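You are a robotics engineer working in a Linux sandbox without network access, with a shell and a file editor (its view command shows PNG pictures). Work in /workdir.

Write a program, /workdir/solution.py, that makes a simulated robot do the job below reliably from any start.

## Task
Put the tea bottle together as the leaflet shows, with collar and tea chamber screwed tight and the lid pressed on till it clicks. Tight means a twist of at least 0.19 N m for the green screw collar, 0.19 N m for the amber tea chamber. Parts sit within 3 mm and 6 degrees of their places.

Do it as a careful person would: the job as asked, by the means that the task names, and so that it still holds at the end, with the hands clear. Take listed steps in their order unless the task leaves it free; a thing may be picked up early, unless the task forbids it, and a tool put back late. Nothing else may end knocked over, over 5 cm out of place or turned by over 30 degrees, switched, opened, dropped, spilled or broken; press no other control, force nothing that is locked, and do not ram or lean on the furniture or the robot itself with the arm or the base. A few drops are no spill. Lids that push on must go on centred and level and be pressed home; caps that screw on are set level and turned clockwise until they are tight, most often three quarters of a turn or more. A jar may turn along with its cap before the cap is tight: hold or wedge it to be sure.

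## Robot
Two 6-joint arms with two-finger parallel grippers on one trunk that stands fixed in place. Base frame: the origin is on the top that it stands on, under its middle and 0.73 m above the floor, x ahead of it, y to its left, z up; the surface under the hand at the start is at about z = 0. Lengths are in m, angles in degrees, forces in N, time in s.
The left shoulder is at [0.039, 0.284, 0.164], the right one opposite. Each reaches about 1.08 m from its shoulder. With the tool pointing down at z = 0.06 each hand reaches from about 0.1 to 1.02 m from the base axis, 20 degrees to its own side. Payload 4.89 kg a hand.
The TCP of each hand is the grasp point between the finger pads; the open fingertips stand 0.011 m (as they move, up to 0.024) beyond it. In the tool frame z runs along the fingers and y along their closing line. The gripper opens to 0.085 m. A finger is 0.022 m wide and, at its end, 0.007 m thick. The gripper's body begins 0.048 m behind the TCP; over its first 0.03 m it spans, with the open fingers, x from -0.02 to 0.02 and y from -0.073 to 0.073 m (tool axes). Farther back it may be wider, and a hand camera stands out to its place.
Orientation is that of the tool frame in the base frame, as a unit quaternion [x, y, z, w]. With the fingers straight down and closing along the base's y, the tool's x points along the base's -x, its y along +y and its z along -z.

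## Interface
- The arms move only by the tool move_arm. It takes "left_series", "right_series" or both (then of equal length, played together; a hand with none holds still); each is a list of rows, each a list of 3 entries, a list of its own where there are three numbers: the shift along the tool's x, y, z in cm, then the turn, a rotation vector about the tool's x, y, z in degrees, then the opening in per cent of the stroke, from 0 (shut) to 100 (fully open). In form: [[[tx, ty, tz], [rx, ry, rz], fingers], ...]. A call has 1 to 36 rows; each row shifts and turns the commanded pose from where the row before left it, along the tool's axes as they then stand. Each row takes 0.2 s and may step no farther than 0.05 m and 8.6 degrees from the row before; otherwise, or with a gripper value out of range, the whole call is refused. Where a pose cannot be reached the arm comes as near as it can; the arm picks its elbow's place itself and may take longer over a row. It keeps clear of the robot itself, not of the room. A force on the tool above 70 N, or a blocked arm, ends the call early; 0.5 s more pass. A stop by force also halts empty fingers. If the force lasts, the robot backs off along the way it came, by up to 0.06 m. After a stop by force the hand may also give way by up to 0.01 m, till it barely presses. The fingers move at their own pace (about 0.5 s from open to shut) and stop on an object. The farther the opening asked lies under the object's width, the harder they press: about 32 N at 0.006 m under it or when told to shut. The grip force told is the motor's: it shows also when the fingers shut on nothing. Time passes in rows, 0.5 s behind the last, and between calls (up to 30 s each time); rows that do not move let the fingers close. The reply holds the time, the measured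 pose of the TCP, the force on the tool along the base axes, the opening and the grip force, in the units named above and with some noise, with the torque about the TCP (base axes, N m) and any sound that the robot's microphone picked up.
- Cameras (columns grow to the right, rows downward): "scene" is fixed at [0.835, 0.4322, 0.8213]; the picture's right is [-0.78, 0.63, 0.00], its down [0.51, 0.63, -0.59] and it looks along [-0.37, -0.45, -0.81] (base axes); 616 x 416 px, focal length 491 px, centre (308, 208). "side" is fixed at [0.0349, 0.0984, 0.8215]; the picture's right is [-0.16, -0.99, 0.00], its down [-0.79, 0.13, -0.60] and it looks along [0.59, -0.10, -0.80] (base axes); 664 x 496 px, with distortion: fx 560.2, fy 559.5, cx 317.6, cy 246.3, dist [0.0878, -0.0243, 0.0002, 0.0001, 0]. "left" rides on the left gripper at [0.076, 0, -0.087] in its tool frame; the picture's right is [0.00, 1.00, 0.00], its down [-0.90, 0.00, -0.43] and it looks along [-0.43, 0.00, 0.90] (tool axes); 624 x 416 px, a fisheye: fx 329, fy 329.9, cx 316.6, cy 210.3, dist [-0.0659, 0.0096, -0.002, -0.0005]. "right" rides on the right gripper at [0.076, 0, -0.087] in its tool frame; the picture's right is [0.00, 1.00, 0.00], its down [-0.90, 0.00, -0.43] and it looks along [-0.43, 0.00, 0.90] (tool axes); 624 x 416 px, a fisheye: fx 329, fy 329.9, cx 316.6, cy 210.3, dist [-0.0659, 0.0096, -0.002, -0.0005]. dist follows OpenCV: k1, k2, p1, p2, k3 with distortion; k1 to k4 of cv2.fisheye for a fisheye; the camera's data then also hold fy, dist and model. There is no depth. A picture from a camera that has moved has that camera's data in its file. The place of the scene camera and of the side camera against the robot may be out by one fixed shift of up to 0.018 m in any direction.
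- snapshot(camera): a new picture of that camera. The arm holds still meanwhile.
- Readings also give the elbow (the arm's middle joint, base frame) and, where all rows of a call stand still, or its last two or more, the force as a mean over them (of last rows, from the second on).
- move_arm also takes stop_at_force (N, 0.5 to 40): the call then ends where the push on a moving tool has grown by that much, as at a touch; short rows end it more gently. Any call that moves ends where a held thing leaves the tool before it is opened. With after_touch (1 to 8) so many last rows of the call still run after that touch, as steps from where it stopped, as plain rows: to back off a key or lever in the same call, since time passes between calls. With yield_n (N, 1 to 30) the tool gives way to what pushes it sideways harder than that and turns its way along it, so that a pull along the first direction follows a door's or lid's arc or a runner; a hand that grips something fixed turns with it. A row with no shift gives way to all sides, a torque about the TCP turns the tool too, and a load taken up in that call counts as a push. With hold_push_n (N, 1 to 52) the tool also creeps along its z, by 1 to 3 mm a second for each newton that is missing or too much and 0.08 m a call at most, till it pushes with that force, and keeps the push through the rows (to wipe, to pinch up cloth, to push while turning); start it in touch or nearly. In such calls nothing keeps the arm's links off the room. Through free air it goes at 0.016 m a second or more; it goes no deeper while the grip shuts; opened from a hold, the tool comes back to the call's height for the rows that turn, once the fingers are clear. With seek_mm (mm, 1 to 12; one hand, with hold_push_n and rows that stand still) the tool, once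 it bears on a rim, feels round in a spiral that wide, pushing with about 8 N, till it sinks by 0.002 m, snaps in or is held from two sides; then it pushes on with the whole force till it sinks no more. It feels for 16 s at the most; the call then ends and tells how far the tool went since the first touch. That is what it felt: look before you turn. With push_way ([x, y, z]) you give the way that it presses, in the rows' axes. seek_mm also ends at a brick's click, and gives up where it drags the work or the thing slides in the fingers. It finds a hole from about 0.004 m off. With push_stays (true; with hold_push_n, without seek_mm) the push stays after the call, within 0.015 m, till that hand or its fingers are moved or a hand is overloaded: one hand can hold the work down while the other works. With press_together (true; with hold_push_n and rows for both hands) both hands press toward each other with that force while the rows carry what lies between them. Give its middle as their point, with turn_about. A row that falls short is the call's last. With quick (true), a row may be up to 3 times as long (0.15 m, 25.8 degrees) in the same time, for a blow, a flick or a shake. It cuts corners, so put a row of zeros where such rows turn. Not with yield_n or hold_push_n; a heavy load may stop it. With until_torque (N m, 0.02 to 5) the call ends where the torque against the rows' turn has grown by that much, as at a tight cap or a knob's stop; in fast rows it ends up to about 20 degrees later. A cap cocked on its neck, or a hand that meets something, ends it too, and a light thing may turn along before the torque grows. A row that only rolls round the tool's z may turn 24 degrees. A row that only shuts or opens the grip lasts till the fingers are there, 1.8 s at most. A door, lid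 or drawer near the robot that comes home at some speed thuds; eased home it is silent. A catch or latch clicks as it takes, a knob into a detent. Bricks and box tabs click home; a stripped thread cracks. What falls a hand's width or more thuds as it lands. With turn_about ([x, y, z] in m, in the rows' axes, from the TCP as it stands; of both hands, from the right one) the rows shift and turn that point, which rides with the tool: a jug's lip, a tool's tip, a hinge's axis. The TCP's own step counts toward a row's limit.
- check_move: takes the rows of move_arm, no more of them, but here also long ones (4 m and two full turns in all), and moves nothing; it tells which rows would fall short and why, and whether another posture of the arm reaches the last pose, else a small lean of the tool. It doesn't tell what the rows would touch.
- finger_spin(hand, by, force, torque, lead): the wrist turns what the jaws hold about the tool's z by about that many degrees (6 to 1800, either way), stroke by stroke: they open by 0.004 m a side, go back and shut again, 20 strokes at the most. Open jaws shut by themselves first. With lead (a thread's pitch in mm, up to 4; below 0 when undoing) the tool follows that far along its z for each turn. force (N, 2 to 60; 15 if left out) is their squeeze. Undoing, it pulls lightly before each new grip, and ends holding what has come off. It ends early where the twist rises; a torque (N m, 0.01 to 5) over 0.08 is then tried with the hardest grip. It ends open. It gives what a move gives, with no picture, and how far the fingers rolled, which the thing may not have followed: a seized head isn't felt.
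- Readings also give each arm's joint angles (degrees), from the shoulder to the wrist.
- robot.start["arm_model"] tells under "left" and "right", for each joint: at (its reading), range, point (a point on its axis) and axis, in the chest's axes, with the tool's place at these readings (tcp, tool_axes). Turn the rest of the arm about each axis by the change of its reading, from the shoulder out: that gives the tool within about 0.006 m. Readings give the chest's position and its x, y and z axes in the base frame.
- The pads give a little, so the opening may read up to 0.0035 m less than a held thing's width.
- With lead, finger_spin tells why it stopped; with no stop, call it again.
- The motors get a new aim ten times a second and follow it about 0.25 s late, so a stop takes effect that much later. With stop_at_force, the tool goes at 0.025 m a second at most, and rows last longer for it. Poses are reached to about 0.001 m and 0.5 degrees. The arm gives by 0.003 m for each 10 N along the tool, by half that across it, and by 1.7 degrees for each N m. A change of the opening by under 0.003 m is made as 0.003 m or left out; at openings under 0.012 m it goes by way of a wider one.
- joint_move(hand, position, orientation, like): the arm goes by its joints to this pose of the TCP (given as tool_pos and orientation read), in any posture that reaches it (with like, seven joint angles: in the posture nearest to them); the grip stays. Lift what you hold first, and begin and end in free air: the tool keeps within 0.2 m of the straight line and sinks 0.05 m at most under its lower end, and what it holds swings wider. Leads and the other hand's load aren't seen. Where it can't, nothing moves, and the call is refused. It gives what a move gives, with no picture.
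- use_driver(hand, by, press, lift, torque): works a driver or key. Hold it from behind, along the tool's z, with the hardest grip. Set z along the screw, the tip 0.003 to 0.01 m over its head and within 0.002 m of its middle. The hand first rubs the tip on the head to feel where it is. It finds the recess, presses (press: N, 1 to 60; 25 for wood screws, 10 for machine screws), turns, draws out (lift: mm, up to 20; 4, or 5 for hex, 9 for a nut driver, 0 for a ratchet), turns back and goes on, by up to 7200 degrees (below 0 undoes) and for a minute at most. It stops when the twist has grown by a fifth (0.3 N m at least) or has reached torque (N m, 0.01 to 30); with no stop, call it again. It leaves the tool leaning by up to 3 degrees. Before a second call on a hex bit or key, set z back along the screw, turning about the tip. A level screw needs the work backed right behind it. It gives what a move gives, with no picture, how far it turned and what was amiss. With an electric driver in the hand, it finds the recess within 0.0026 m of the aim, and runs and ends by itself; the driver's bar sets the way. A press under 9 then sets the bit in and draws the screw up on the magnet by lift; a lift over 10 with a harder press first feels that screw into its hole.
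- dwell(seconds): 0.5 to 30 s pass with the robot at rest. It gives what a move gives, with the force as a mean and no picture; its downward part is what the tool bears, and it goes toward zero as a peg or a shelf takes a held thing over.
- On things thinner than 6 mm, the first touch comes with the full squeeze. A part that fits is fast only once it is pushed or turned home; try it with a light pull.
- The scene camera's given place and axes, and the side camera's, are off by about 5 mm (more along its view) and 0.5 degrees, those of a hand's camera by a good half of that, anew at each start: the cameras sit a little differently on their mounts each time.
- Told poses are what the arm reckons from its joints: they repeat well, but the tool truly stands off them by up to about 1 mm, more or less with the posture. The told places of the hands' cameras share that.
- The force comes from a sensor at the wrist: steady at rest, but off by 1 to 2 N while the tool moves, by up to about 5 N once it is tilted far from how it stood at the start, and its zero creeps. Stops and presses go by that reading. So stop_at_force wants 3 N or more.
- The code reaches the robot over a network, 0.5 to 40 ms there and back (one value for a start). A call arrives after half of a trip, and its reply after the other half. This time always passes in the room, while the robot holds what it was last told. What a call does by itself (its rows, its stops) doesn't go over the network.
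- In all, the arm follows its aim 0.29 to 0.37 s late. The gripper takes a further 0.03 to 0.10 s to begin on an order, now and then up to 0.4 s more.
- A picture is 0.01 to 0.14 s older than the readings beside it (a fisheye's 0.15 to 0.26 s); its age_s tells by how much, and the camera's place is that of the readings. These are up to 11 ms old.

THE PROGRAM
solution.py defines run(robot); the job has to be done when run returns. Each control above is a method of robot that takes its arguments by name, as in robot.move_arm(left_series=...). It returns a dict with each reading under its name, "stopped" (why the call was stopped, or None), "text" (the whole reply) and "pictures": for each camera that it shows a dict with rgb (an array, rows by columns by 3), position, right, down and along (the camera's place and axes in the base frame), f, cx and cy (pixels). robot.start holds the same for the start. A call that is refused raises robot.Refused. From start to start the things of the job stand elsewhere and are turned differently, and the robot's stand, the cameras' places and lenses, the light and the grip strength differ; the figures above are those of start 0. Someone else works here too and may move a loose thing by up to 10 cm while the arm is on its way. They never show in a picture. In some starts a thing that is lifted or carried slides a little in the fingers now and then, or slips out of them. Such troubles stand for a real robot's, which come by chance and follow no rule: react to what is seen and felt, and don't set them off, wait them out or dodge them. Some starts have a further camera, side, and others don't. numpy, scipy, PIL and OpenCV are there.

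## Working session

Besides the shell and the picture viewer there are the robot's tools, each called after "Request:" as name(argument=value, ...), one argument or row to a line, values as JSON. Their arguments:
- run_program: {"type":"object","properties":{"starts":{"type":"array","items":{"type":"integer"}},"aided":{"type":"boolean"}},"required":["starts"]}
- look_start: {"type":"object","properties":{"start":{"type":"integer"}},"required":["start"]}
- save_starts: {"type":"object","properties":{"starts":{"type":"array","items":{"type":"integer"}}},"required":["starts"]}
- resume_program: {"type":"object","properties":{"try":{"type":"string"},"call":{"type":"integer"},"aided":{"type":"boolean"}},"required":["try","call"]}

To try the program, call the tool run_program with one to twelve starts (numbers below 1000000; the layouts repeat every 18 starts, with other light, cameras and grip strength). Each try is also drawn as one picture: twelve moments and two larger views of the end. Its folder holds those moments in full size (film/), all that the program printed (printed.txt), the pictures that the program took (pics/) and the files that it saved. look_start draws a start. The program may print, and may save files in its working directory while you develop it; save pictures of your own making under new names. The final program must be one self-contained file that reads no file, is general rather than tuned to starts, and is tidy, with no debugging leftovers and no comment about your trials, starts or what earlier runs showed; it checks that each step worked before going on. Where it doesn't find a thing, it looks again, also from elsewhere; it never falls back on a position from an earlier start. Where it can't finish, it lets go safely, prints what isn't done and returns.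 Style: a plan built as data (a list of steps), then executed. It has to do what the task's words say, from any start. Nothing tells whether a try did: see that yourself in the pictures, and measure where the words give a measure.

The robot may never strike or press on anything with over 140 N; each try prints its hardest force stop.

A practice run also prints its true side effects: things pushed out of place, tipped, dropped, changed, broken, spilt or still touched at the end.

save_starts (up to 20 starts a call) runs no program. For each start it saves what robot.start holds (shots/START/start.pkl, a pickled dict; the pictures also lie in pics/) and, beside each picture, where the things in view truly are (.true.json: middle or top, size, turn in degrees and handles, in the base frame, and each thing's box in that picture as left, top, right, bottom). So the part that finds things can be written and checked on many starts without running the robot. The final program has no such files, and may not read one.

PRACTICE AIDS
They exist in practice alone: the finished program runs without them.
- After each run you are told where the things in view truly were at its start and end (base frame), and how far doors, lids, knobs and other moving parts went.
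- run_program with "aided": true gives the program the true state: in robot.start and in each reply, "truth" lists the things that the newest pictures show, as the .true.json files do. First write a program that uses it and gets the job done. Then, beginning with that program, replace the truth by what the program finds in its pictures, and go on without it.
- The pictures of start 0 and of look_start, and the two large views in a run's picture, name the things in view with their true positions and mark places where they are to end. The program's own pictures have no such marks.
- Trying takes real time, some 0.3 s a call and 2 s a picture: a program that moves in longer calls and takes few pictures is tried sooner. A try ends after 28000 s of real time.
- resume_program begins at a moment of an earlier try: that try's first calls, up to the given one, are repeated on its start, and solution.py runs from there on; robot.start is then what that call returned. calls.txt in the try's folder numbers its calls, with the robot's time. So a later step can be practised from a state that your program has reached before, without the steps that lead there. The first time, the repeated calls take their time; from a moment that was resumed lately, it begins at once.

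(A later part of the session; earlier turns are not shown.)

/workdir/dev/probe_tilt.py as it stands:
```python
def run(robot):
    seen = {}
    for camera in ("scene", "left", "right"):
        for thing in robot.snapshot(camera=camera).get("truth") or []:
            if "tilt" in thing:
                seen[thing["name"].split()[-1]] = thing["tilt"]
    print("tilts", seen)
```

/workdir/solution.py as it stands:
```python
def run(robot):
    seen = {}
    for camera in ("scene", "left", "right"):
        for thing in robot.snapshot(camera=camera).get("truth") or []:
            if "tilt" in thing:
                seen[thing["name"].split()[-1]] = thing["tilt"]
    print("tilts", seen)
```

Request:
run_program(
  starts=[3000,3001,3002,3003,3004,3005,3006,3007,3008,3009,3010,3011],
)

```text
start 3000: the program ran to its end; ended at 723 s after 504 calls; force stops 0; side effects: none; picture: runs/056_start3000/film.png
truly, at the start (base frame, m): tea bottle body middle [0.469, -0.066, 0.063], turned 68.0 degrees; teal grip sleeve middle [0.405, -0.278, 0.034], turned 85.0 degrees; steel strainer basket middle [0.411, -0.202, 0.038], turned 85.0 degrees; orange seal ring middle [0.511, -0.21, 0.021], turned 85.0 degrees; steel sieve disc middle [0.53, 0.188, 0.022], turned 90.0 degrees; green screw collar middle [0.53, 0.112, 0.028], turned 90.0 degrees; amber tea chamber middle [0.43, 0.112, 0.037], turned 90.0 degrees; tea bottle lid middle [0.43, 0.188, 0.015], turned 90.0 degrees; cream tea bottle tray middle [0.48, 0.15, 0.007], turned 90.0 degrees; grey tea bottle tray middle [0.458, -0.244, 0.012], turned 85.0 degrees
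truly, at the end (base frame, m): tea bottle body middle [0.469, -0.067, 0.063], turned 60.0 degrees; teal grip sleeve middle [0.469, -0.067, 0.038], turned 51.0 degrees; steel strainer basket middle [0.468, -0.067, 0.107], turned 91.0 degrees; orange seal ring middle [0.469, -0.067, 0.129], turned 160.0 degrees; steel sieve disc middle [0.469, -0.067, 0.156], turned 45.0 degrees; green screw collar middle [0.469, -0.067, 0.134], turned 60.0 degrees; amber tea chamber middle [0.469, -0.067, 0.171], turned 79.0 degrees; tea bottle lid middle [0.469, -0.067, 0.201], turned 142.0 degrees; grey tea bottle tray middle [0.458, -0.244, 0.012], turned 85.0 degrees; cream tea bottle tray middle [0.48, 0.15, 0.007], turned 90.0 degrees
the bottle is put together

start 3001: the program ran to its end; ended at 749 s after 511 calls; force stops 0; side effects: none; picture: runs/056_start3001/film.png
truly, at the start (base frame, m): tea bottle body middle [0.513, 0.026, 0.063], turned 56.0 degrees; teal grip sleeve middle [0.48, -0.238, 0.034], turned 90.0 degrees; steel strainer basket middle [0.48, -0.162, 0.038], turned 90.0 degrees; orange seal ring middle [0.58, -0.162, 0.021], turned 90.0 degrees; steel sieve disc middle [0.57, 0.223, 0.022], turned 85.0 degrees; green screw collar middle [0.563, 0.147, 0.028], turned 85.0 degrees; amber tea chamber middle [0.463, 0.157, 0.037], turned 85.0 degrees; tea bottle lid middle [0.47, 0.233, 0.015], turned 85.0 degrees; grey tea bottle tray middle [0.53, -0.2, 0.012], turned 90.0 degrees; cream tea bottle tray middle [0.516, 0.19, 0.007], turned 85.0 degrees
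truly, at the end (base frame, m): tea bottle body middle [0.523, 0.023, 0.063], turned 28.0 degrees; teal grip sleeve middle [0.523, 0.022, 0.038], turned 80.0 degrees; steel strainer basket middle [0.523, 0.023, 0.107], turned 79.0 degrees; orange seal ring middle [0.523, 0.023, 0.129], turned 4.0 degrees; steel sieve disc middle [0.523, 0.023, 0.156], turned -20.0 degrees; green screw collar middle [0.523, 0.023, 0.134], turned 43.0 degrees; amber tea chamber middle [0.523, 0.023, 0.171], turned 56.0 degrees; tea bottle lid middle [0.523, 0.023, 0.201], turned 116.0 degrees; grey tea bottle tray middle [0.53, -0.2, 0.012], turned 90.0 degrees; cream tea bottle tray middle [0.516, 0.19, 0.007], turned 85.0 degrees; yellow t-shirt middle [0.317, -0.535, 0.011], its own corners (two of the hem, then the upper outer ends) [[0.207, -0.563, 0.013], [0.208, -0.487, 0.008], [0.287, -0.469, 0.009], [0.288, -0.598, 0.011]], the middle of its top edge [0.205, -0.54, 0.009], 28% lying open
the bottle is put together

start 3002: the program ran to its end; ended at 867 s after 597 calls; force stops 0; side effects: none; picture: runs/056_start3002/film.png
truly, at the start (base frame, m): tea bottle body middle [0.492, 0.008, 0.063], turned 119.0 degrees; teal grip sleeve middle [0.476, -0.229, 0.034], turned 89.0 degrees; steel strainer basket middle [0.477, -0.153, 0.038], turned 89.0 degrees; orange seal ring middle [0.577, -0.155, 0.021], turned 89.0 degrees; steel sieve disc middle [0.58, 0.238, 0.022], turned 90.0 degrees; green screw collar middle [0.58, 0.162, 0.028], turned 90.0 degrees; amber tea chamber middle [0.48, 0.162, 0.037], turned 90.0 degrees; tea bottle lid middle [0.48, 0.238, 0.015], turned 90.0 degrees; grey tea bottle tray middle [0.526, -0.192, 0.012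], turned 89.0 degrees; cream tea bottle tray middle [0.53, 0.2, 0.007], turned 90.0 degrees
truly, at the end (base frame, m): tea bottle body middle [0.497, 0.013, 0.063], turned 101.0 degrees; teal grip sleeve middle [0.497, 0.014, 0.038], turned 48.0 degrees; steel strainer basket middle [0.497, 0.014, 0.107], turned 87.0 degrees; orange seal ring middle [0.497, 0.014, 0.129], turned 72.0 degrees; steel sieve disc middle [0.497, 0.013, 0.156], turned -16.0 degrees; green screw collar middle [0.497, 0.013, 0.134], turned 50.0 degrees; amber tea chamber middle [0.497, 0.013, 0.171], turned 66.0 degrees; tea bottle lid middle [0.497, 0.013, 0.201], turned 121.0 degrees; cream tea bottle tray middle [0.53, 0.2, 0.007], turned 90.0 degrees; grey tea bottle tray middle [0.526, -0.192, 0.012], turned 89.0 degrees; yellow t-shirt middle [0.317, -0.535, 0.011], its own corners (two of the hem, then the upper outer ends) [[0.207, -0.563, 0.013], [0.208, -0.487, 0.008], [0.287, -0.469, 0.009], [0.288, -0.598, 0.011]], the middle of its top edge [0.205, -0.54, 0.009], 28% lying open
lay the ring on the basket: the ring doesn't show in the fingers
the bottle is put together

start 3003: the program ran to its end; ended at 765 s after 523 calls; force stops 0; side effects: none; picture: runs/056_start3003/film.png
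truly, at the start (base frame, m): tea bottle body middle [0.505, -0.035, 0.063], turned 67.0 degrees; teal grip sleeve middle [0.451, -0.235, 0.034], turned 85.0 degrees; steel strainer basket middle [0.458, -0.159, 0.038], turned 85.0 degrees; orange seal ring middle [0.558, -0.168, 0.021], turned 85.0 degrees; steel sieve disc middle [0.549, 0.245, 0.022], turned 97.0 degrees; green screw collar middle [0.558, 0.17, 0.028], turned 97.0 degrees; amber tea chamber middle [0.459, 0.158, 0.037], turned 97.0 degrees; tea bottle lid middle [0.45, 0.233, 0.015], turned 97.0 degrees; grey tea bottle tray middle [0.505, -0.202, 0.012], turned 85.0 degrees; cream tea bottle tray middle [0.504, 0.201, 0.007], turned 97.0 degrees
truly, at the end (base frame, m): tea bottle body middle [0.506, -0.032, 0.063], turned 46.0 degrees; teal grip sleeve middle [0.506, -0.032, 0.038], turned 36.0 degrees; steel strainer basket middle [0.506, -0.032, 0.107], turned 78.0 degrees; orange seal ring middle [0.507, -0.032, 0.129], turned 1.0 degrees; steel sieve disc middle [0.506, -0.032, 0.156], turned 90.0 degrees; green screw collar middle [0.506, -0.032, 0.134], turned -52.0 degrees; amber tea chamber middle [0.506, -0.032, 0.171], turned 62.0 degrees; tea bottle lid middle [0.506, -0.032, 0.201], turned 124.0 degrees; cream tea bottle tray middle [0.504, 0.201, 0.007], turned 97.0 degrees; grey tea bottle tray middle [0.505, -0.202, 0.012], turned 85.0 degrees; tea bottle leaflet middle [0.219, 0.065, 0.133], turned 83.0 degrees; yellow t-shirt middle [0.317, -0.535, 0.011], its own corners (two of the hem, then the upper outer ends) [[0.207, -0.563, 0.013], [0.208, -0.487, 0.008], [0.287, -0.469, 0.009], [0.288, -0.598, 0.011]], the middle of its top edge [0.205, -0.54, 0.009], 28% lying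 open
the bottle is put together

start 3004: the program ran to its end; ended at 713 s after 518 calls; force stops 0; side effects: none; picture: runs/056_start3004/film.png
truly, at the start (base frame, m): tea bottle body middle [0.171, 0.011, 0.063], turned -76.0 degrees; teal grip sleeve middle [0.257, 0.22, 0.034], turned -98.0 degrees; steel strainer basket middle [0.246, 0.145, 0.038], turned -98.0 degrees; orange seal ring middle [0.147, 0.159, 0.021], turned -98.0 degrees; steel sieve disc middle [0.129, -0.23, 0.022], turned -92.0 degrees; green screw collar middle [0.132, -0.154, 0.028], turned -92.0 degrees; amber tea chamber middle [0.232, -0.158, 0.037], turned -92.0 degrees; tea bottle lid middle [0.229, -0.234, 0.015], turned -92.0 degrees; tea bottle leaflet middle [0.479, -0.049, 0.133], turned -106.0 degrees
truly, at the end (base frame, m): tea bottle body middle [0.17, 0.03, 0.063], turned -163.0 degrees; teal grip sleeve middle [0.17, 0.03, 0.038], turned 127.0 degrees; steel strainer basket middle [0.17, 0.03, 0.107], turned 141.0 degrees; orange seal ring middle [0.169, 0.03, 0.129], turned -161.0 degrees; steel sieve disc middle [0.17, 0.03, 0.156], turned -161.0 degrees; green screw collar middle [0.17, 0.03, 0.134], turned 157.0 degrees; amber tea chamber middle [0.17, 0.03, 0.171], turned -115.0 degrees; tea bottle lid middle [0.17, 0.03, 0.201], turned -123.0 degrees; tea bottle leaflet middle [0.479, -0.049, 0.133], turned -106.0 degrees; yellow t-shirt middle [0.383, 0.535, 0.011], its own corners (two of the hem, then the upper outer ends) [[0.493, 0.563, 0.013], [0.492, 0.487, 0.008], [0.413, 0.469, 0.009], [0.412, 0.598, 0.011]], the middle of its top edge [0.495, 0.54, 0.009], 28% lying open
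the bottle is put together

start 3005: the program ran to its end; ended at 782 s after 547 calls; force stops 0; side effects: none; picture: runs/056_start3005/film.png
truly, at the start (base frame, m): tea bottle body middle [0.19, 0.036, 0.063], turned -59.0 degrees; teal grip sleeve middle [0.22, 0.238, 0.034], turned -90.0 degrees; steel strainer basket middle [0.22, 0.162, 0.038], turned -90.0 degrees; orange seal ring middle [0.12, 0.162, 0.021], turned -90.0 degrees; steel sieve disc middle [0.15, -0.24, 0.022], turned -81.0 degrees; green screw collar middle [0.137, -0.165, 0.028], turned -81.0 degrees; amber tea chamber middle [0.236, -0.148, 0.037], turned -81.0 degrees; tea bottle lid middle [0.248, -0.223, 0.015], turned -81.0 degrees; tea bottle leaflet middle [0.474, 0.119, 0.133], turned -76.0 degrees
truly, at the end (base frame, m): tea bottle body middle [0.196, 0.044, 0.063], turned -95.0 degrees; teal grip sleeve middle [0.196, 0.044, 0.038], turned -173.0 degrees; steel strainer basket middle [0.196, 0.044, 0.106], turned -148.0 degrees; orange seal ring middle [0.195, 0.043, 0.129], turned -89.0 degrees; steel sieve disc middle [0.196, 0.044, 0.155], turned 98.0 degrees; green screw collar middle [0.196, 0.044, 0.134], turned -149.0 degrees; amber tea chamber middle [0.196, 0.044, 0.171], turned -65.0 degrees; tea bottle lid middle [0.196, 0.044, 0.201], turned -96.0 degrees; tea bottle leaflet middle [0.474, 0.119, 0.133], turned -76.0 degrees; yellow t-shirt middle [0.383, 0.535, 0.011], its own corners (two of the hem, then the upper outer ends) [[0.493, 0.563, 0.013], [0.492, 0.487, 0.008], [0.413, 0.469, 0.009], [0.413, 0.598, 0.011]], the middle of its top edge [0.495, 0.54, 0.009], 28% lying open
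the bottle is put together

start 3006: the program ran to its end; ended at 839 s after 579 calls; force stops 0; side effects: none; picture: runs/056_start3006/film.png
truly, at the start (base frame, m): tea bottle body middle [0.488, -0.027, 0.063], turned 101.0 degrees; teal grip sleeve middle [0.481, -0.234, 0.034], turned 92.0 degrees; steel strainer basket middle [0.478, -0.158, 0.038], turned 92.0 degrees; orange seal ring middle [0.578, -0.154, 0.021], turned 92.0 degrees; steel sieve disc middle [0.548, 0.235, 0.022], turned 94.0 degrees; green screw collar middle [0.553, 0.159, 0.028], turned 94.0 degrees; amber tea chamber middle [0.453, 0.152, 0.037], turned 94.0 degrees; tea bottle lid middle [0.448, 0.228, 0.015], turned 94.0 degrees; grey tea bottle tray middle [0.529, -0.194, 0.012], turned 92.0 degrees; cream tea bottle tray middle [0.5, 0.194, 0.007], turned 94.0 degrees; tea bottle leaflet middle [0.201, 0.077, 0.133], turned 92.0 degrees
truly, at the end (base frame, m): tea bottle body middle [0.5, -0.03, 0.063], turned 76.0 degrees; teal grip sleeve middle [0.5, -0.03, 0.038], turned 55.0 degrees; steel strainer basket middle [0.5, -0.031, 0.107], turned 169.0 degrees; orange seal ring middle [0.5, -0.031, 0.129], turned 95.0 degrees; steel sieve disc middle [0.5, -0.03, 0.156], turned 151.0 degrees; green screw collar middle [0.5, -0.03, 0.134], turned 39.0 degrees; amber tea chamber middle [0.5, -0.03, 0.171], turned 64.0 degrees; tea bottle lid middle [0.5, -0.03, 0.201], turned 121.0 degrees; cream tea bottle tray middle [0.5, 0.194, 0.007], turned 94.0 degrees; grey tea bottle tray middle [0.529, -0.194, 0.012], turned 92.0 degrees; tea bottle leaflet middle [0.201, 0.077, 0.133], turned 92.0 degrees; yellow t-shirt middle [0.317, -0.535,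 0.011], its own corners (two of the hem, then the upper outer ends) [[0.207, -0.563, 0.013], [0.208, -0.487, 0.008], [0.287, -0.469, 0.009], [0.288, -0.598, 0.011]], the middle of its top edge [0.205, -0.54, 0.009], 28% lying open
the bottle is put together

start 3007: the program ran to its end; ended at 830 s after 555 calls; force stops 0; side effects: none; picture: runs/056_start3007/film.png
truly, at the start (base frame, m): tea bottle body middle [0.543, -0.083, 0.063], turned 100.0 degrees; teal grip sleeve middle [0.463, -0.289, 0.034], turned 87.0 degrees; steel strainer basket middle [0.468, -0.213, 0.038], turned 87.0 degrees; orange seal ring middle [0.568, -0.219, 0.021], turned 87.0 degrees; steel sieve disc middle [0.561, 0.186, 0.022], turned 90.0 degrees; green screw collar middle [0.561, 0.11, 0.028], turned 90.0 degrees; amber tea chamber middle [0.461, 0.11, 0.037], turned 90.0 degrees; tea bottle lid middle [0.461, 0.186, 0.015], turned 90.0 degrees; cream tea bottle tray middle [0.511, 0.148, 0.007], turned 90.0 degrees; grey tea bottle tray middle [0.516, -0.254, 0.012], turned 87.0 degrees; tea bottle leaflet middle [0.244, 0.074, 0.133], turned 85.0 degrees
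truly, at the end (base frame, m): tea bottle body middle [0.55, -0.08, 0.063], turned 75.0 degrees; teal grip sleeve middle [0.549, -0.081, 0.038], turned 36.0 degrees; steel strainer basket middle [0.55, -0.08, 0.107], turned 70.0 degrees; orange seal ring middle [0.551, -0.08, 0.129], turned -7.0 degrees; steel sieve disc middle [0.55, -0.08, 0.156], turned -109.0 degrees; green screw collar middle [0.55, -0.08, 0.134], turned 7.0 degrees; amber tea chamber middle [0.55, -0.08, 0.171], turned 56.0 degrees; tea bottle lid middle [0.55, -0.08, 0.201], turned 9.0 degrees; grey tea bottle tray middle [0.516, -0.254, 0.012], turned 87.0 degrees; cream tea bottle tray middle [0.511, 0.148, 0.007], turned 90.0 degrees; tea bottle leaflet middle [0.244, 0.074, 0.133], turned 85.0 degrees
set the lid on the chamber: a part slipped out of the fingers
the bottle is put together

start 3008: the program ran to its end; ended at 689 s after 487 calls; force stops 0; side effects: none; picture: runs/056_start3008/film.png
truly, at the start (base frame, m): tea bottle body middle [0.501, -0.013, 0.063], turned 121.0 degrees; teal grip sleeve middle [0.465, -0.235, 0.034], turned 97.0 degrees; steel strainer basket middle [0.456, -0.159, 0.038], turned 97.0 degrees; orange seal ring middle [0.555, -0.146, 0.021], turned 97.0 degrees; steel sieve disc middle [0.564, 0.234, 0.022], turned 98.0 degrees; green screw collar middle [0.575, 0.159, 0.028], turned 98.0 degrees; amber tea chamber middle [0.476, 0.146, 0.037], turned 98.0 degrees; tea bottle lid middle [0.465, 0.221, 0.015], turned 98.0 degrees; grey tea bottle tray middle [0.51, -0.19, 0.012], turned 97.0 degrees; cream tea bottle tray middle [0.52, 0.19, 0.007], turned 98.0 degrees; tea bottle leaflet middle [0.24, -0.068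, 0.133], turned 76.0 degrees
truly, at the end (base frame, m): tea bottle body middle [0.501, -0.012, 0.063], turned 104.0 degrees; teal grip sleeve middle [0.501, -0.012, 0.038], turned 67.0 degrees; steel strainer basket middle [0.501, -0.012, 0.107], turned 94.0 degrees; orange seal ring middle [0.502, -0.012, 0.129], turned 20.0 degrees; steel sieve disc middle [0.501, -0.012, 0.156], turned 50.0 degrees; green screw collar middle [0.501, -0.012, 0.134], turned 62.0 degrees; amber tea chamber middle [0.501, -0.012, 0.171], turned 65.0 degrees; tea bottle lid middle [0.501, -0.012, 0.201], turned 105.0 degrees; grey tea bottle tray middle [0.51, -0.19, 0.012], turned 97.0 degrees; cream tea bottle tray middle [0.52, 0.19, 0.007], turned 98.0 degrees; tea bottle leaflet middle [0.24, -0.068, 0.133], turned 76.0 degrees; yellow t-shirt middle [0.317, -0.535, 0.011], its own corners (two of the hem, then the upper outer ends) [[0.207, -0.563, 0.013], [0.208, -0.487, 0.008], [0.287, -0.469, 0.009], [0.288, -0.598, 0.011]], the middle of its top edge [0.205, -0.54, 0.009], 28% lying open
the bottle is put together

start 3009: the program ran to its end; ended at 904 s after 638 calls; force stops 0; side effects: none; picture: runs/056_start3009/film.png
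truly, at the start (base frame, m): tea bottle body middle [0.186, 0.005, 0.063], turned -65.0 degrees; teal grip sleeve middle [0.264, 0.227, 0.034], turned -100.0 degrees; steel strainer basket middle [0.251, 0.152, 0.038], turned -100.0 degrees; orange seal ring middle [0.153, 0.169, 0.021], turned -100.0 degrees; steel sieve disc middle [0.124, -0.231, 0.022], turned -89.0 degrees; green screw collar middle [0.122, -0.155, 0.028], turned -89.0 degrees; amber tea chamber middle [0.222, -0.153, 0.037], turned -89.0 degrees; tea bottle lid middle [0.224, -0.229, 0.015], turned -89.0 degrees; tea bottle leaflet middle [0.526, 0.037, 0.133], turned -101.0 degrees
truly, at the end (base frame, m): tea bottle body middle [0.189, 0.022, 0.063], turned 168.0 degrees; teal grip sleeve middle [0.189, 0.022, 0.038], turned 92.0 degrees; steel strainer basket middle [0.188, 0.022, 0.107], turned 109.0 degrees; orange seal ring middle [0.188, 0.022, 0.129], turned -176.0 degrees; steel sieve disc middle [0.189, 0.022, 0.156], turned -100.0 degrees; green screw collar middle [0.189, 0.022, 0.134], turned 154.0 degrees; amber tea chamber middle [0.189, 0.022, 0.171], turned -134.0 degrees; tea bottle lid middle [0.189, 0.022, 0.201], turned -43.0 degrees; tea bottle leaflet middle [0.526, 0.037, 0.133], turned -101.0 degrees; yellow t-shirt middle [0.383, 0.535, 0.011], its own corners (two of the hem, then the upper outer ends) [[0.493, 0.563, 0.013], [0.492, 0.487, 0.008], [0.413, 0.469, 0.009], [0.412, 0.598, 0.011]], the middle of its top edge [0.495, 0.54, 0.009], 28% lying open; grey tea bottle tray middle [0.208, 0.198, 0.012], turned -100.0 degrees
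the bottle is put together

start 3010: the program ran to its end; ended at 742 s after 524 calls; force stops 0; side effects: none; picture: runs/056_start3010/film.png
truly, at the start (base frame, m): tea bottle body middle [0.44, -0.064, 0.063], turned 115.0 degrees; teal grip sleeve middle [0.423, -0.289, 0.034], turned 91.0 degrees; steel strainer basket middle [0.421, -0.213, 0.038], turned 91.0 degrees; orange seal ring middle [0.521, -0.211, 0.021], turned 91.0 degrees; steel sieve disc middle [0.495, 0.188, 0.022], turned 94.0 degrees; green screw collar middle [0.5, 0.112, 0.028], turned 94.0 degrees; amber tea chamber middle [0.4, 0.106, 0.037], turned 94.0 degrees; tea bottle lid middle [0.395, 0.182, 0.015], turned 94.0 degrees; cream tea bottle tray middle [0.448, 0.147, 0.007], turned 94.0 degrees; grey tea bottle tray middle [0.472, -0.25, 0.012], turned 91.0 degrees
truly, at the end (base frame, m): tea bottle body middle [0.435, -0.069, 0.063], turned 106.0 degrees; teal grip sleeve middle [0.435, -0.069, 0.038], turned 65.0 degrees; steel strainer basket middle [0.435, -0.069, 0.107], turned 95.0 degrees; orange seal ring middle [0.436, -0.069, 0.129], turned 20.0 degrees; steel sieve disc middle [0.435, -0.069, 0.156], turned 61.0 degrees; green screw collar middle [0.435, -0.069, 0.134], turned 55.0 degrees; amber tea chamber middle [0.435, -0.069, 0.171], turned 84.0 degrees; tea bottle lid middle [0.435, -0.069, 0.201], turned 113.0 degrees; grey tea bottle tray middle [0.472, -0.25, 0.012], turned 91.0 degrees; cream tea bottle tray middle [0.448, 0.147, 0.007], turned 94.0 degrees; tea bottle leaflet middle [0.176, -0.099, 0.133], turned 96.0 degrees
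the bottle is put together

start 3011: the program ran to its end; ended at 800 s after 557 calls; force stops 0; side effects: none; picture: runs/056_start3011/film.png
truly, at the start (base frame, m): tea bottle body middle [0.485, -0.037, 0.063], turned 84.0 degrees; teal grip sleeve middle [0.456, -0.275, 0.034], turned 81.0 degrees; steel strainer basket middle [0.468, -0.2, 0.038], turned 81.0 degrees; orange seal ring middle [0.567, -0.216, 0.021], turned 81.0 degrees; steel sieve disc middle [0.556, 0.187, 0.022], turned 103.0 degrees; green screw collar middle [0.573, 0.112, 0.028], turned 103.0 degrees; amber tea chamber middle [0.476, 0.09, 0.037], turned 103.0 degrees; tea bottle lid middle [0.459, 0.164, 0.015], turned 103.0 degrees; grey tea bottle tray middle [0.511, -0.245, 0.012], turned 81.0 degrees; cream tea bottle tray middle [0.516, 0.138, 0.007], turned 103.0 degrees; tea bottle leaflet middle [0.244, -0.148, 0.133], turned 100.0 degrees
truly, at the end (base frame, m): tea bottle body middle [0.498, -0.036, 0.063], turned 15.0 degrees; teal grip sleeve middle [0.497, -0.035, 0.038], turned 2.0 degrees; steel strainer basket middle [0.497, -0.036, 0.107], turned 18.0 degrees; orange seal ring middle [0.498, -0.037, 0.129], turned -43.0 degrees; steel sieve disc middle [0.498, -0.035, 0.156], turned 68.0 degrees; green screw collar middle [0.498, -0.036, 0.134], turned 6.0 degrees; amber tea chamber middle [0.498, -0.036, 0.171], turned 53.0 degrees; tea bottle lid middle [0.498, -0.036, 0.201], turned 140.0 degrees; grey tea bottle tray middle [0.511, -0.245, 0.012], turned 81.0 degrees; tea bottle leaflet middle [0.244, -0.148, 0.133], turned 100.0 degrees; cream tea bottle tray middle [0.516, 0.138, 0.007], turned 103.0 degrees
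the bottle is put together
```

```bash
cd /workdir && cp dev/probe_tilt.py solution.py && python3 - <<'E'
import cv2,glob,numpy as np,json
rows=[]
for s,idx in ((3002,range(33,39)),(3002,(39,42,44,47,48,49)),(3007,range(-15,-9)),(3007,(-9,-7,-6,-5,-3,-1))):
    F=sorted(glob.glob(f'/workdir/runs/056_start{s}/pics/*.png')); r=[]
    for i in idx:
        im=cv2.imread(F[i]); h,w=im.shape[:2]; im=cv2.resize(im[20:h-76,w//2-160:w//2+160],(240,240),interpolation=cv2.INTER_AREA)
        cv2.putText(im,'%d %s'%(s,F[i].split('/')[-1][:3]),(3,16),0,.55,(255,0,255),2); r.append(im)
    rows.append(np.hstack(r))
cv2.imwrite('v/a.png',np.vstack(rows))
E
```

```text
(no output)
```

Request:
resume_program(
  try="056_start3005",
  call=547,
  aided=true,
)

```text
start 3005: the program ran to its end; ended at 782 s after 3 calls; force stops 0; side effects: none; picture: runs/057_start3005/film.png
truly, at the start (base frame, m): tea bottle body middle [0.19, 0.036, 0.063], turned -59.0 degrees; teal grip sleeve middle [0.22, 0.238, 0.034], turned -90.0 degrees; steel strainer basket middle [0.22, 0.162, 0.038], turned -90.0 degrees; orange seal ring middle [0.12, 0.162, 0.021], turned -90.0 degrees; steel sieve disc middle [0.15, -0.24, 0.022], turned -81.0 degrees; green screw collar middle [0.137, -0.165, 0.028], turned -81.0 degrees; amber tea chamber middle [0.236, -0.148, 0.037], turned -81.0 degrees; tea bottle lid middle [0.248, -0.223, 0.015], turned -81.0 degrees; tea bottle leaflet middle [0.474, 0.119, 0.133], turned -76.0 degrees
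truly, at the end (base frame, m): tea bottle body middle [0.196, 0.044, 0.063], turned -95.0 degrees; teal grip sleeve middle [0.196, 0.044, 0.038], turned -173.0 degrees; steel strainer basket middle [0.196, 0.044, 0.106], turned -148.0 degrees; orange seal ring middle [0.195, 0.043, 0.129], turned -89.0 degrees; steel sieve disc middle [0.196, 0.044, 0.155], turned 98.0 degrees; green screw collar middle [0.196, 0.044, 0.134], turned -149.0 degrees; amber tea chamber middle [0.196, 0.044, 0.171], turned -65.0 degrees; tea bottle lid middle [0.196, 0.044, 0.201], turned -96.0 degrees; tea bottle leaflet middle [0.474, 0.119, 0.133], turned -76.0 degrees; yellow t-shirt middle [0.383, 0.535, 0.011], its own corners (two of the hem, then the upper outer ends) [[0.493, 0.563, 0.013], [0.492, 0.487, 0.008], [0.413, 0.469, 0.009], [0.413, 0.598, 0.011]], the middle of its top edge [0.495, 0.54, 0.009], 28% lying open
tilts {'body': 0, 'sleeve': 0, 'basket': 0, 'ring': 0, 'disc': 2, 'collar': 0, 'chamber': 0, 'lid': 0, 'leaflet': 0}
```

Request:
resume_program(
  try="056_start3007",
  call=555,
  aided=true,
)

```text
start 3007: the program ran to its end; ended at 830 s after 3 calls; force stops 0; side effects: none; picture: runs/058_start3007/film.png
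truly, at the start (base frame, m): tea bottle body middle [0.543, -0.083, 0.063], turned 100.0 degrees; teal grip sleeve middle [0.463, -0.289, 0.034], turned 87.0 degrees; steel strainer basket middle [0.468, -0.213, 0.038], turned 87.0 degrees; orange seal ring middle [0.568, -0.219, 0.021], turned 87.0 degrees; steel sieve disc middle [0.561, 0.186, 0.022], turned 90.0 degrees; green screw collar middle [0.561, 0.11, 0.028], turned 90.0 degrees; amber tea chamber middle [0.461, 0.11, 0.037], turned 90.0 degrees; tea bottle lid middle [0.461, 0.186, 0.015], turned 90.0 degrees; cream tea bottle tray middle [0.511, 0.148, 0.007], turned 90.0 degrees; grey tea bottle tray middle [0.516, -0.254, 0.012], turned 87.0 degrees; tea bottle leaflet middle [0.244, 0.074, 0.133], turned 85.0 degrees
truly, at the end (base frame, m): tea bottle body middle [0.55, -0.08, 0.063], turned 75.0 degrees; teal grip sleeve middle [0.549, -0.081, 0.038], turned 36.0 degrees; steel strainer basket middle [0.55, -0.08, 0.107], turned 70.0 degrees; orange seal ring middle [0.551, -0.08, 0.129], turned -7.0 degrees; steel sieve disc middle [0.55, -0.08, 0.156], turned -109.0 degrees; green screw collar middle [0.55, -0.08, 0.134], turned 7.0 degrees; amber tea chamber middle [0.55, -0.08, 0.171], turned 56.0 degrees; tea bottle lid middle [0.55, -0.08, 0.201], turned 9.0 degrees; grey tea bottle tray middle [0.516, -0.254, 0.012], turned 87.0 degrees; cream tea bottle tray middle [0.511, 0.148, 0.007], turned 90.0 degrees; tea bottle leaflet middle [0.244, 0.074, 0.133], turned 85.0 degrees
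tilts {'body': 0, 'sleeve': 0, 'basket': 0, 'ring': 0, 'disc': 1, 'collar': 0, 'chamber': 0, 'lid': 0, 'tray': 0, 'leaflet': 0}
```

Request:
resume_program(
  try="056_start3009",
  call=638,
  aided=true,
)

```text
start 3009: the program ran to its end; ended at 904 s after 3 calls; force stops 0; side effects: none; picture: runs/059_start3009/film.png
truly, at the start (base frame, m): tea bottle body middle [0.186, 0.005, 0.063], turned -65.0 degrees; teal grip sleeve middle [0.264, 0.227, 0.034], turned -100.0 degrees; steel strainer basket middle [0.251, 0.152, 0.038], turned -100.0 degrees; orange seal ring middle [0.153, 0.169, 0.021], turned -100.0 degrees; steel sieve disc middle [0.124, -0.231, 0.022], turned -89.0 degrees; green screw collar middle [0.122, -0.155, 0.028], turned -89.0 degrees; amber tea chamber middle [0.222, -0.153, 0.037], turned -89.0 degrees; tea bottle lid middle [0.224, -0.229, 0.015], turned -89.0 degrees; tea bottle leaflet middle [0.526, 0.037, 0.133], turned -101.0 degrees
truly, at the end (base frame, m): tea bottle body middle [0.189, 0.022, 0.063], turned 168.0 degrees; teal grip sleeve middle [0.189, 0.022, 0.038], turned 92.0 degrees; steel strainer basket middle [0.188, 0.022, 0.107], turned 109.0 degrees; orange seal ring middle [0.188, 0.022, 0.129], turned -176.0 degrees; steel sieve disc middle [0.189, 0.022, 0.156], turned -100.0 degrees; green screw collar middle [0.189, 0.022, 0.134], turned 154.0 degrees; amber tea chamber middle [0.189, 0.022, 0.171], turned -134.0 degrees; tea bottle lid middle [0.189, 0.022, 0.201], turned -43.0 degrees; tea bottle leaflet middle [0.526, 0.037, 0.133], turned -101.0 degrees; yellow t-shirt middle [0.383, 0.535, 0.011], its own corners (two of the hem, then the upper outer ends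) [[0.493, 0.563, 0.013], [0.492, 0.487, 0.008], [0.413, 0.469, 0.009], [0.412, 0.598, 0.011]], the middle of its top edge [0.495, 0.54, 0.009], 28% lying open; grey tea bottle tray middle [0.208, 0.198, 0.012], turned -100.0 degrees
tilts {'body': 0, 'sleeve': 0, 'basket': 0, 'ring': 0, 'disc': 4, 'collar': 0, 'chamber': 0, 'lid': 0, 'leaflet': 0, 'tray': 0}
```

```bash
cd /workdir && cp good_048.py solution.py && cmp solution.py runs/056_start3000/solution.py && echo "final build in place"
```

```text
final build in place
```

View /workdir/v/a.png

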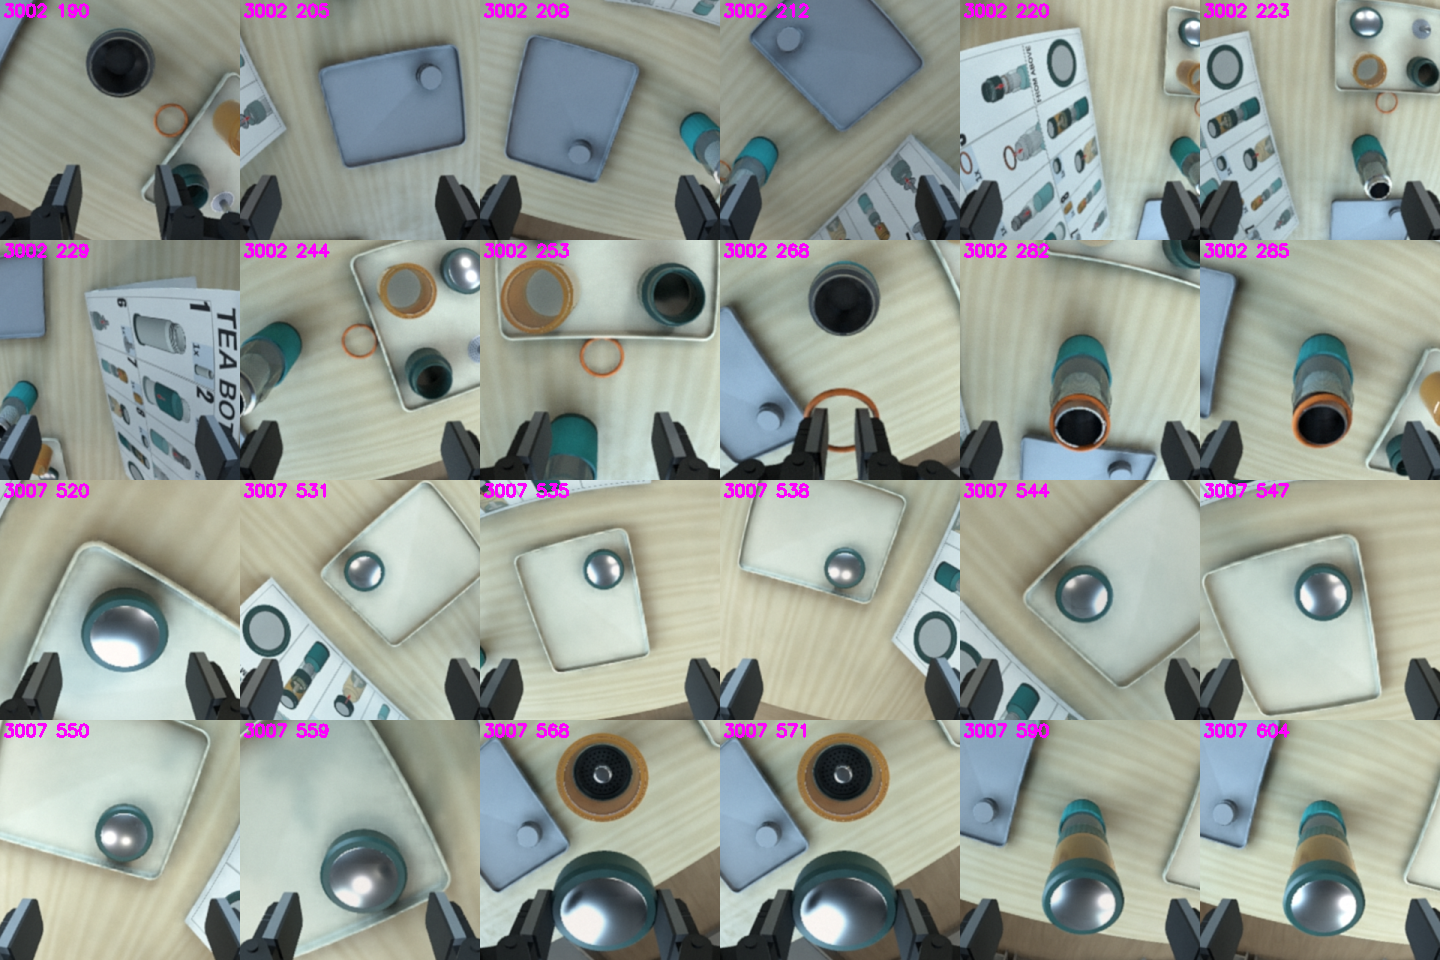

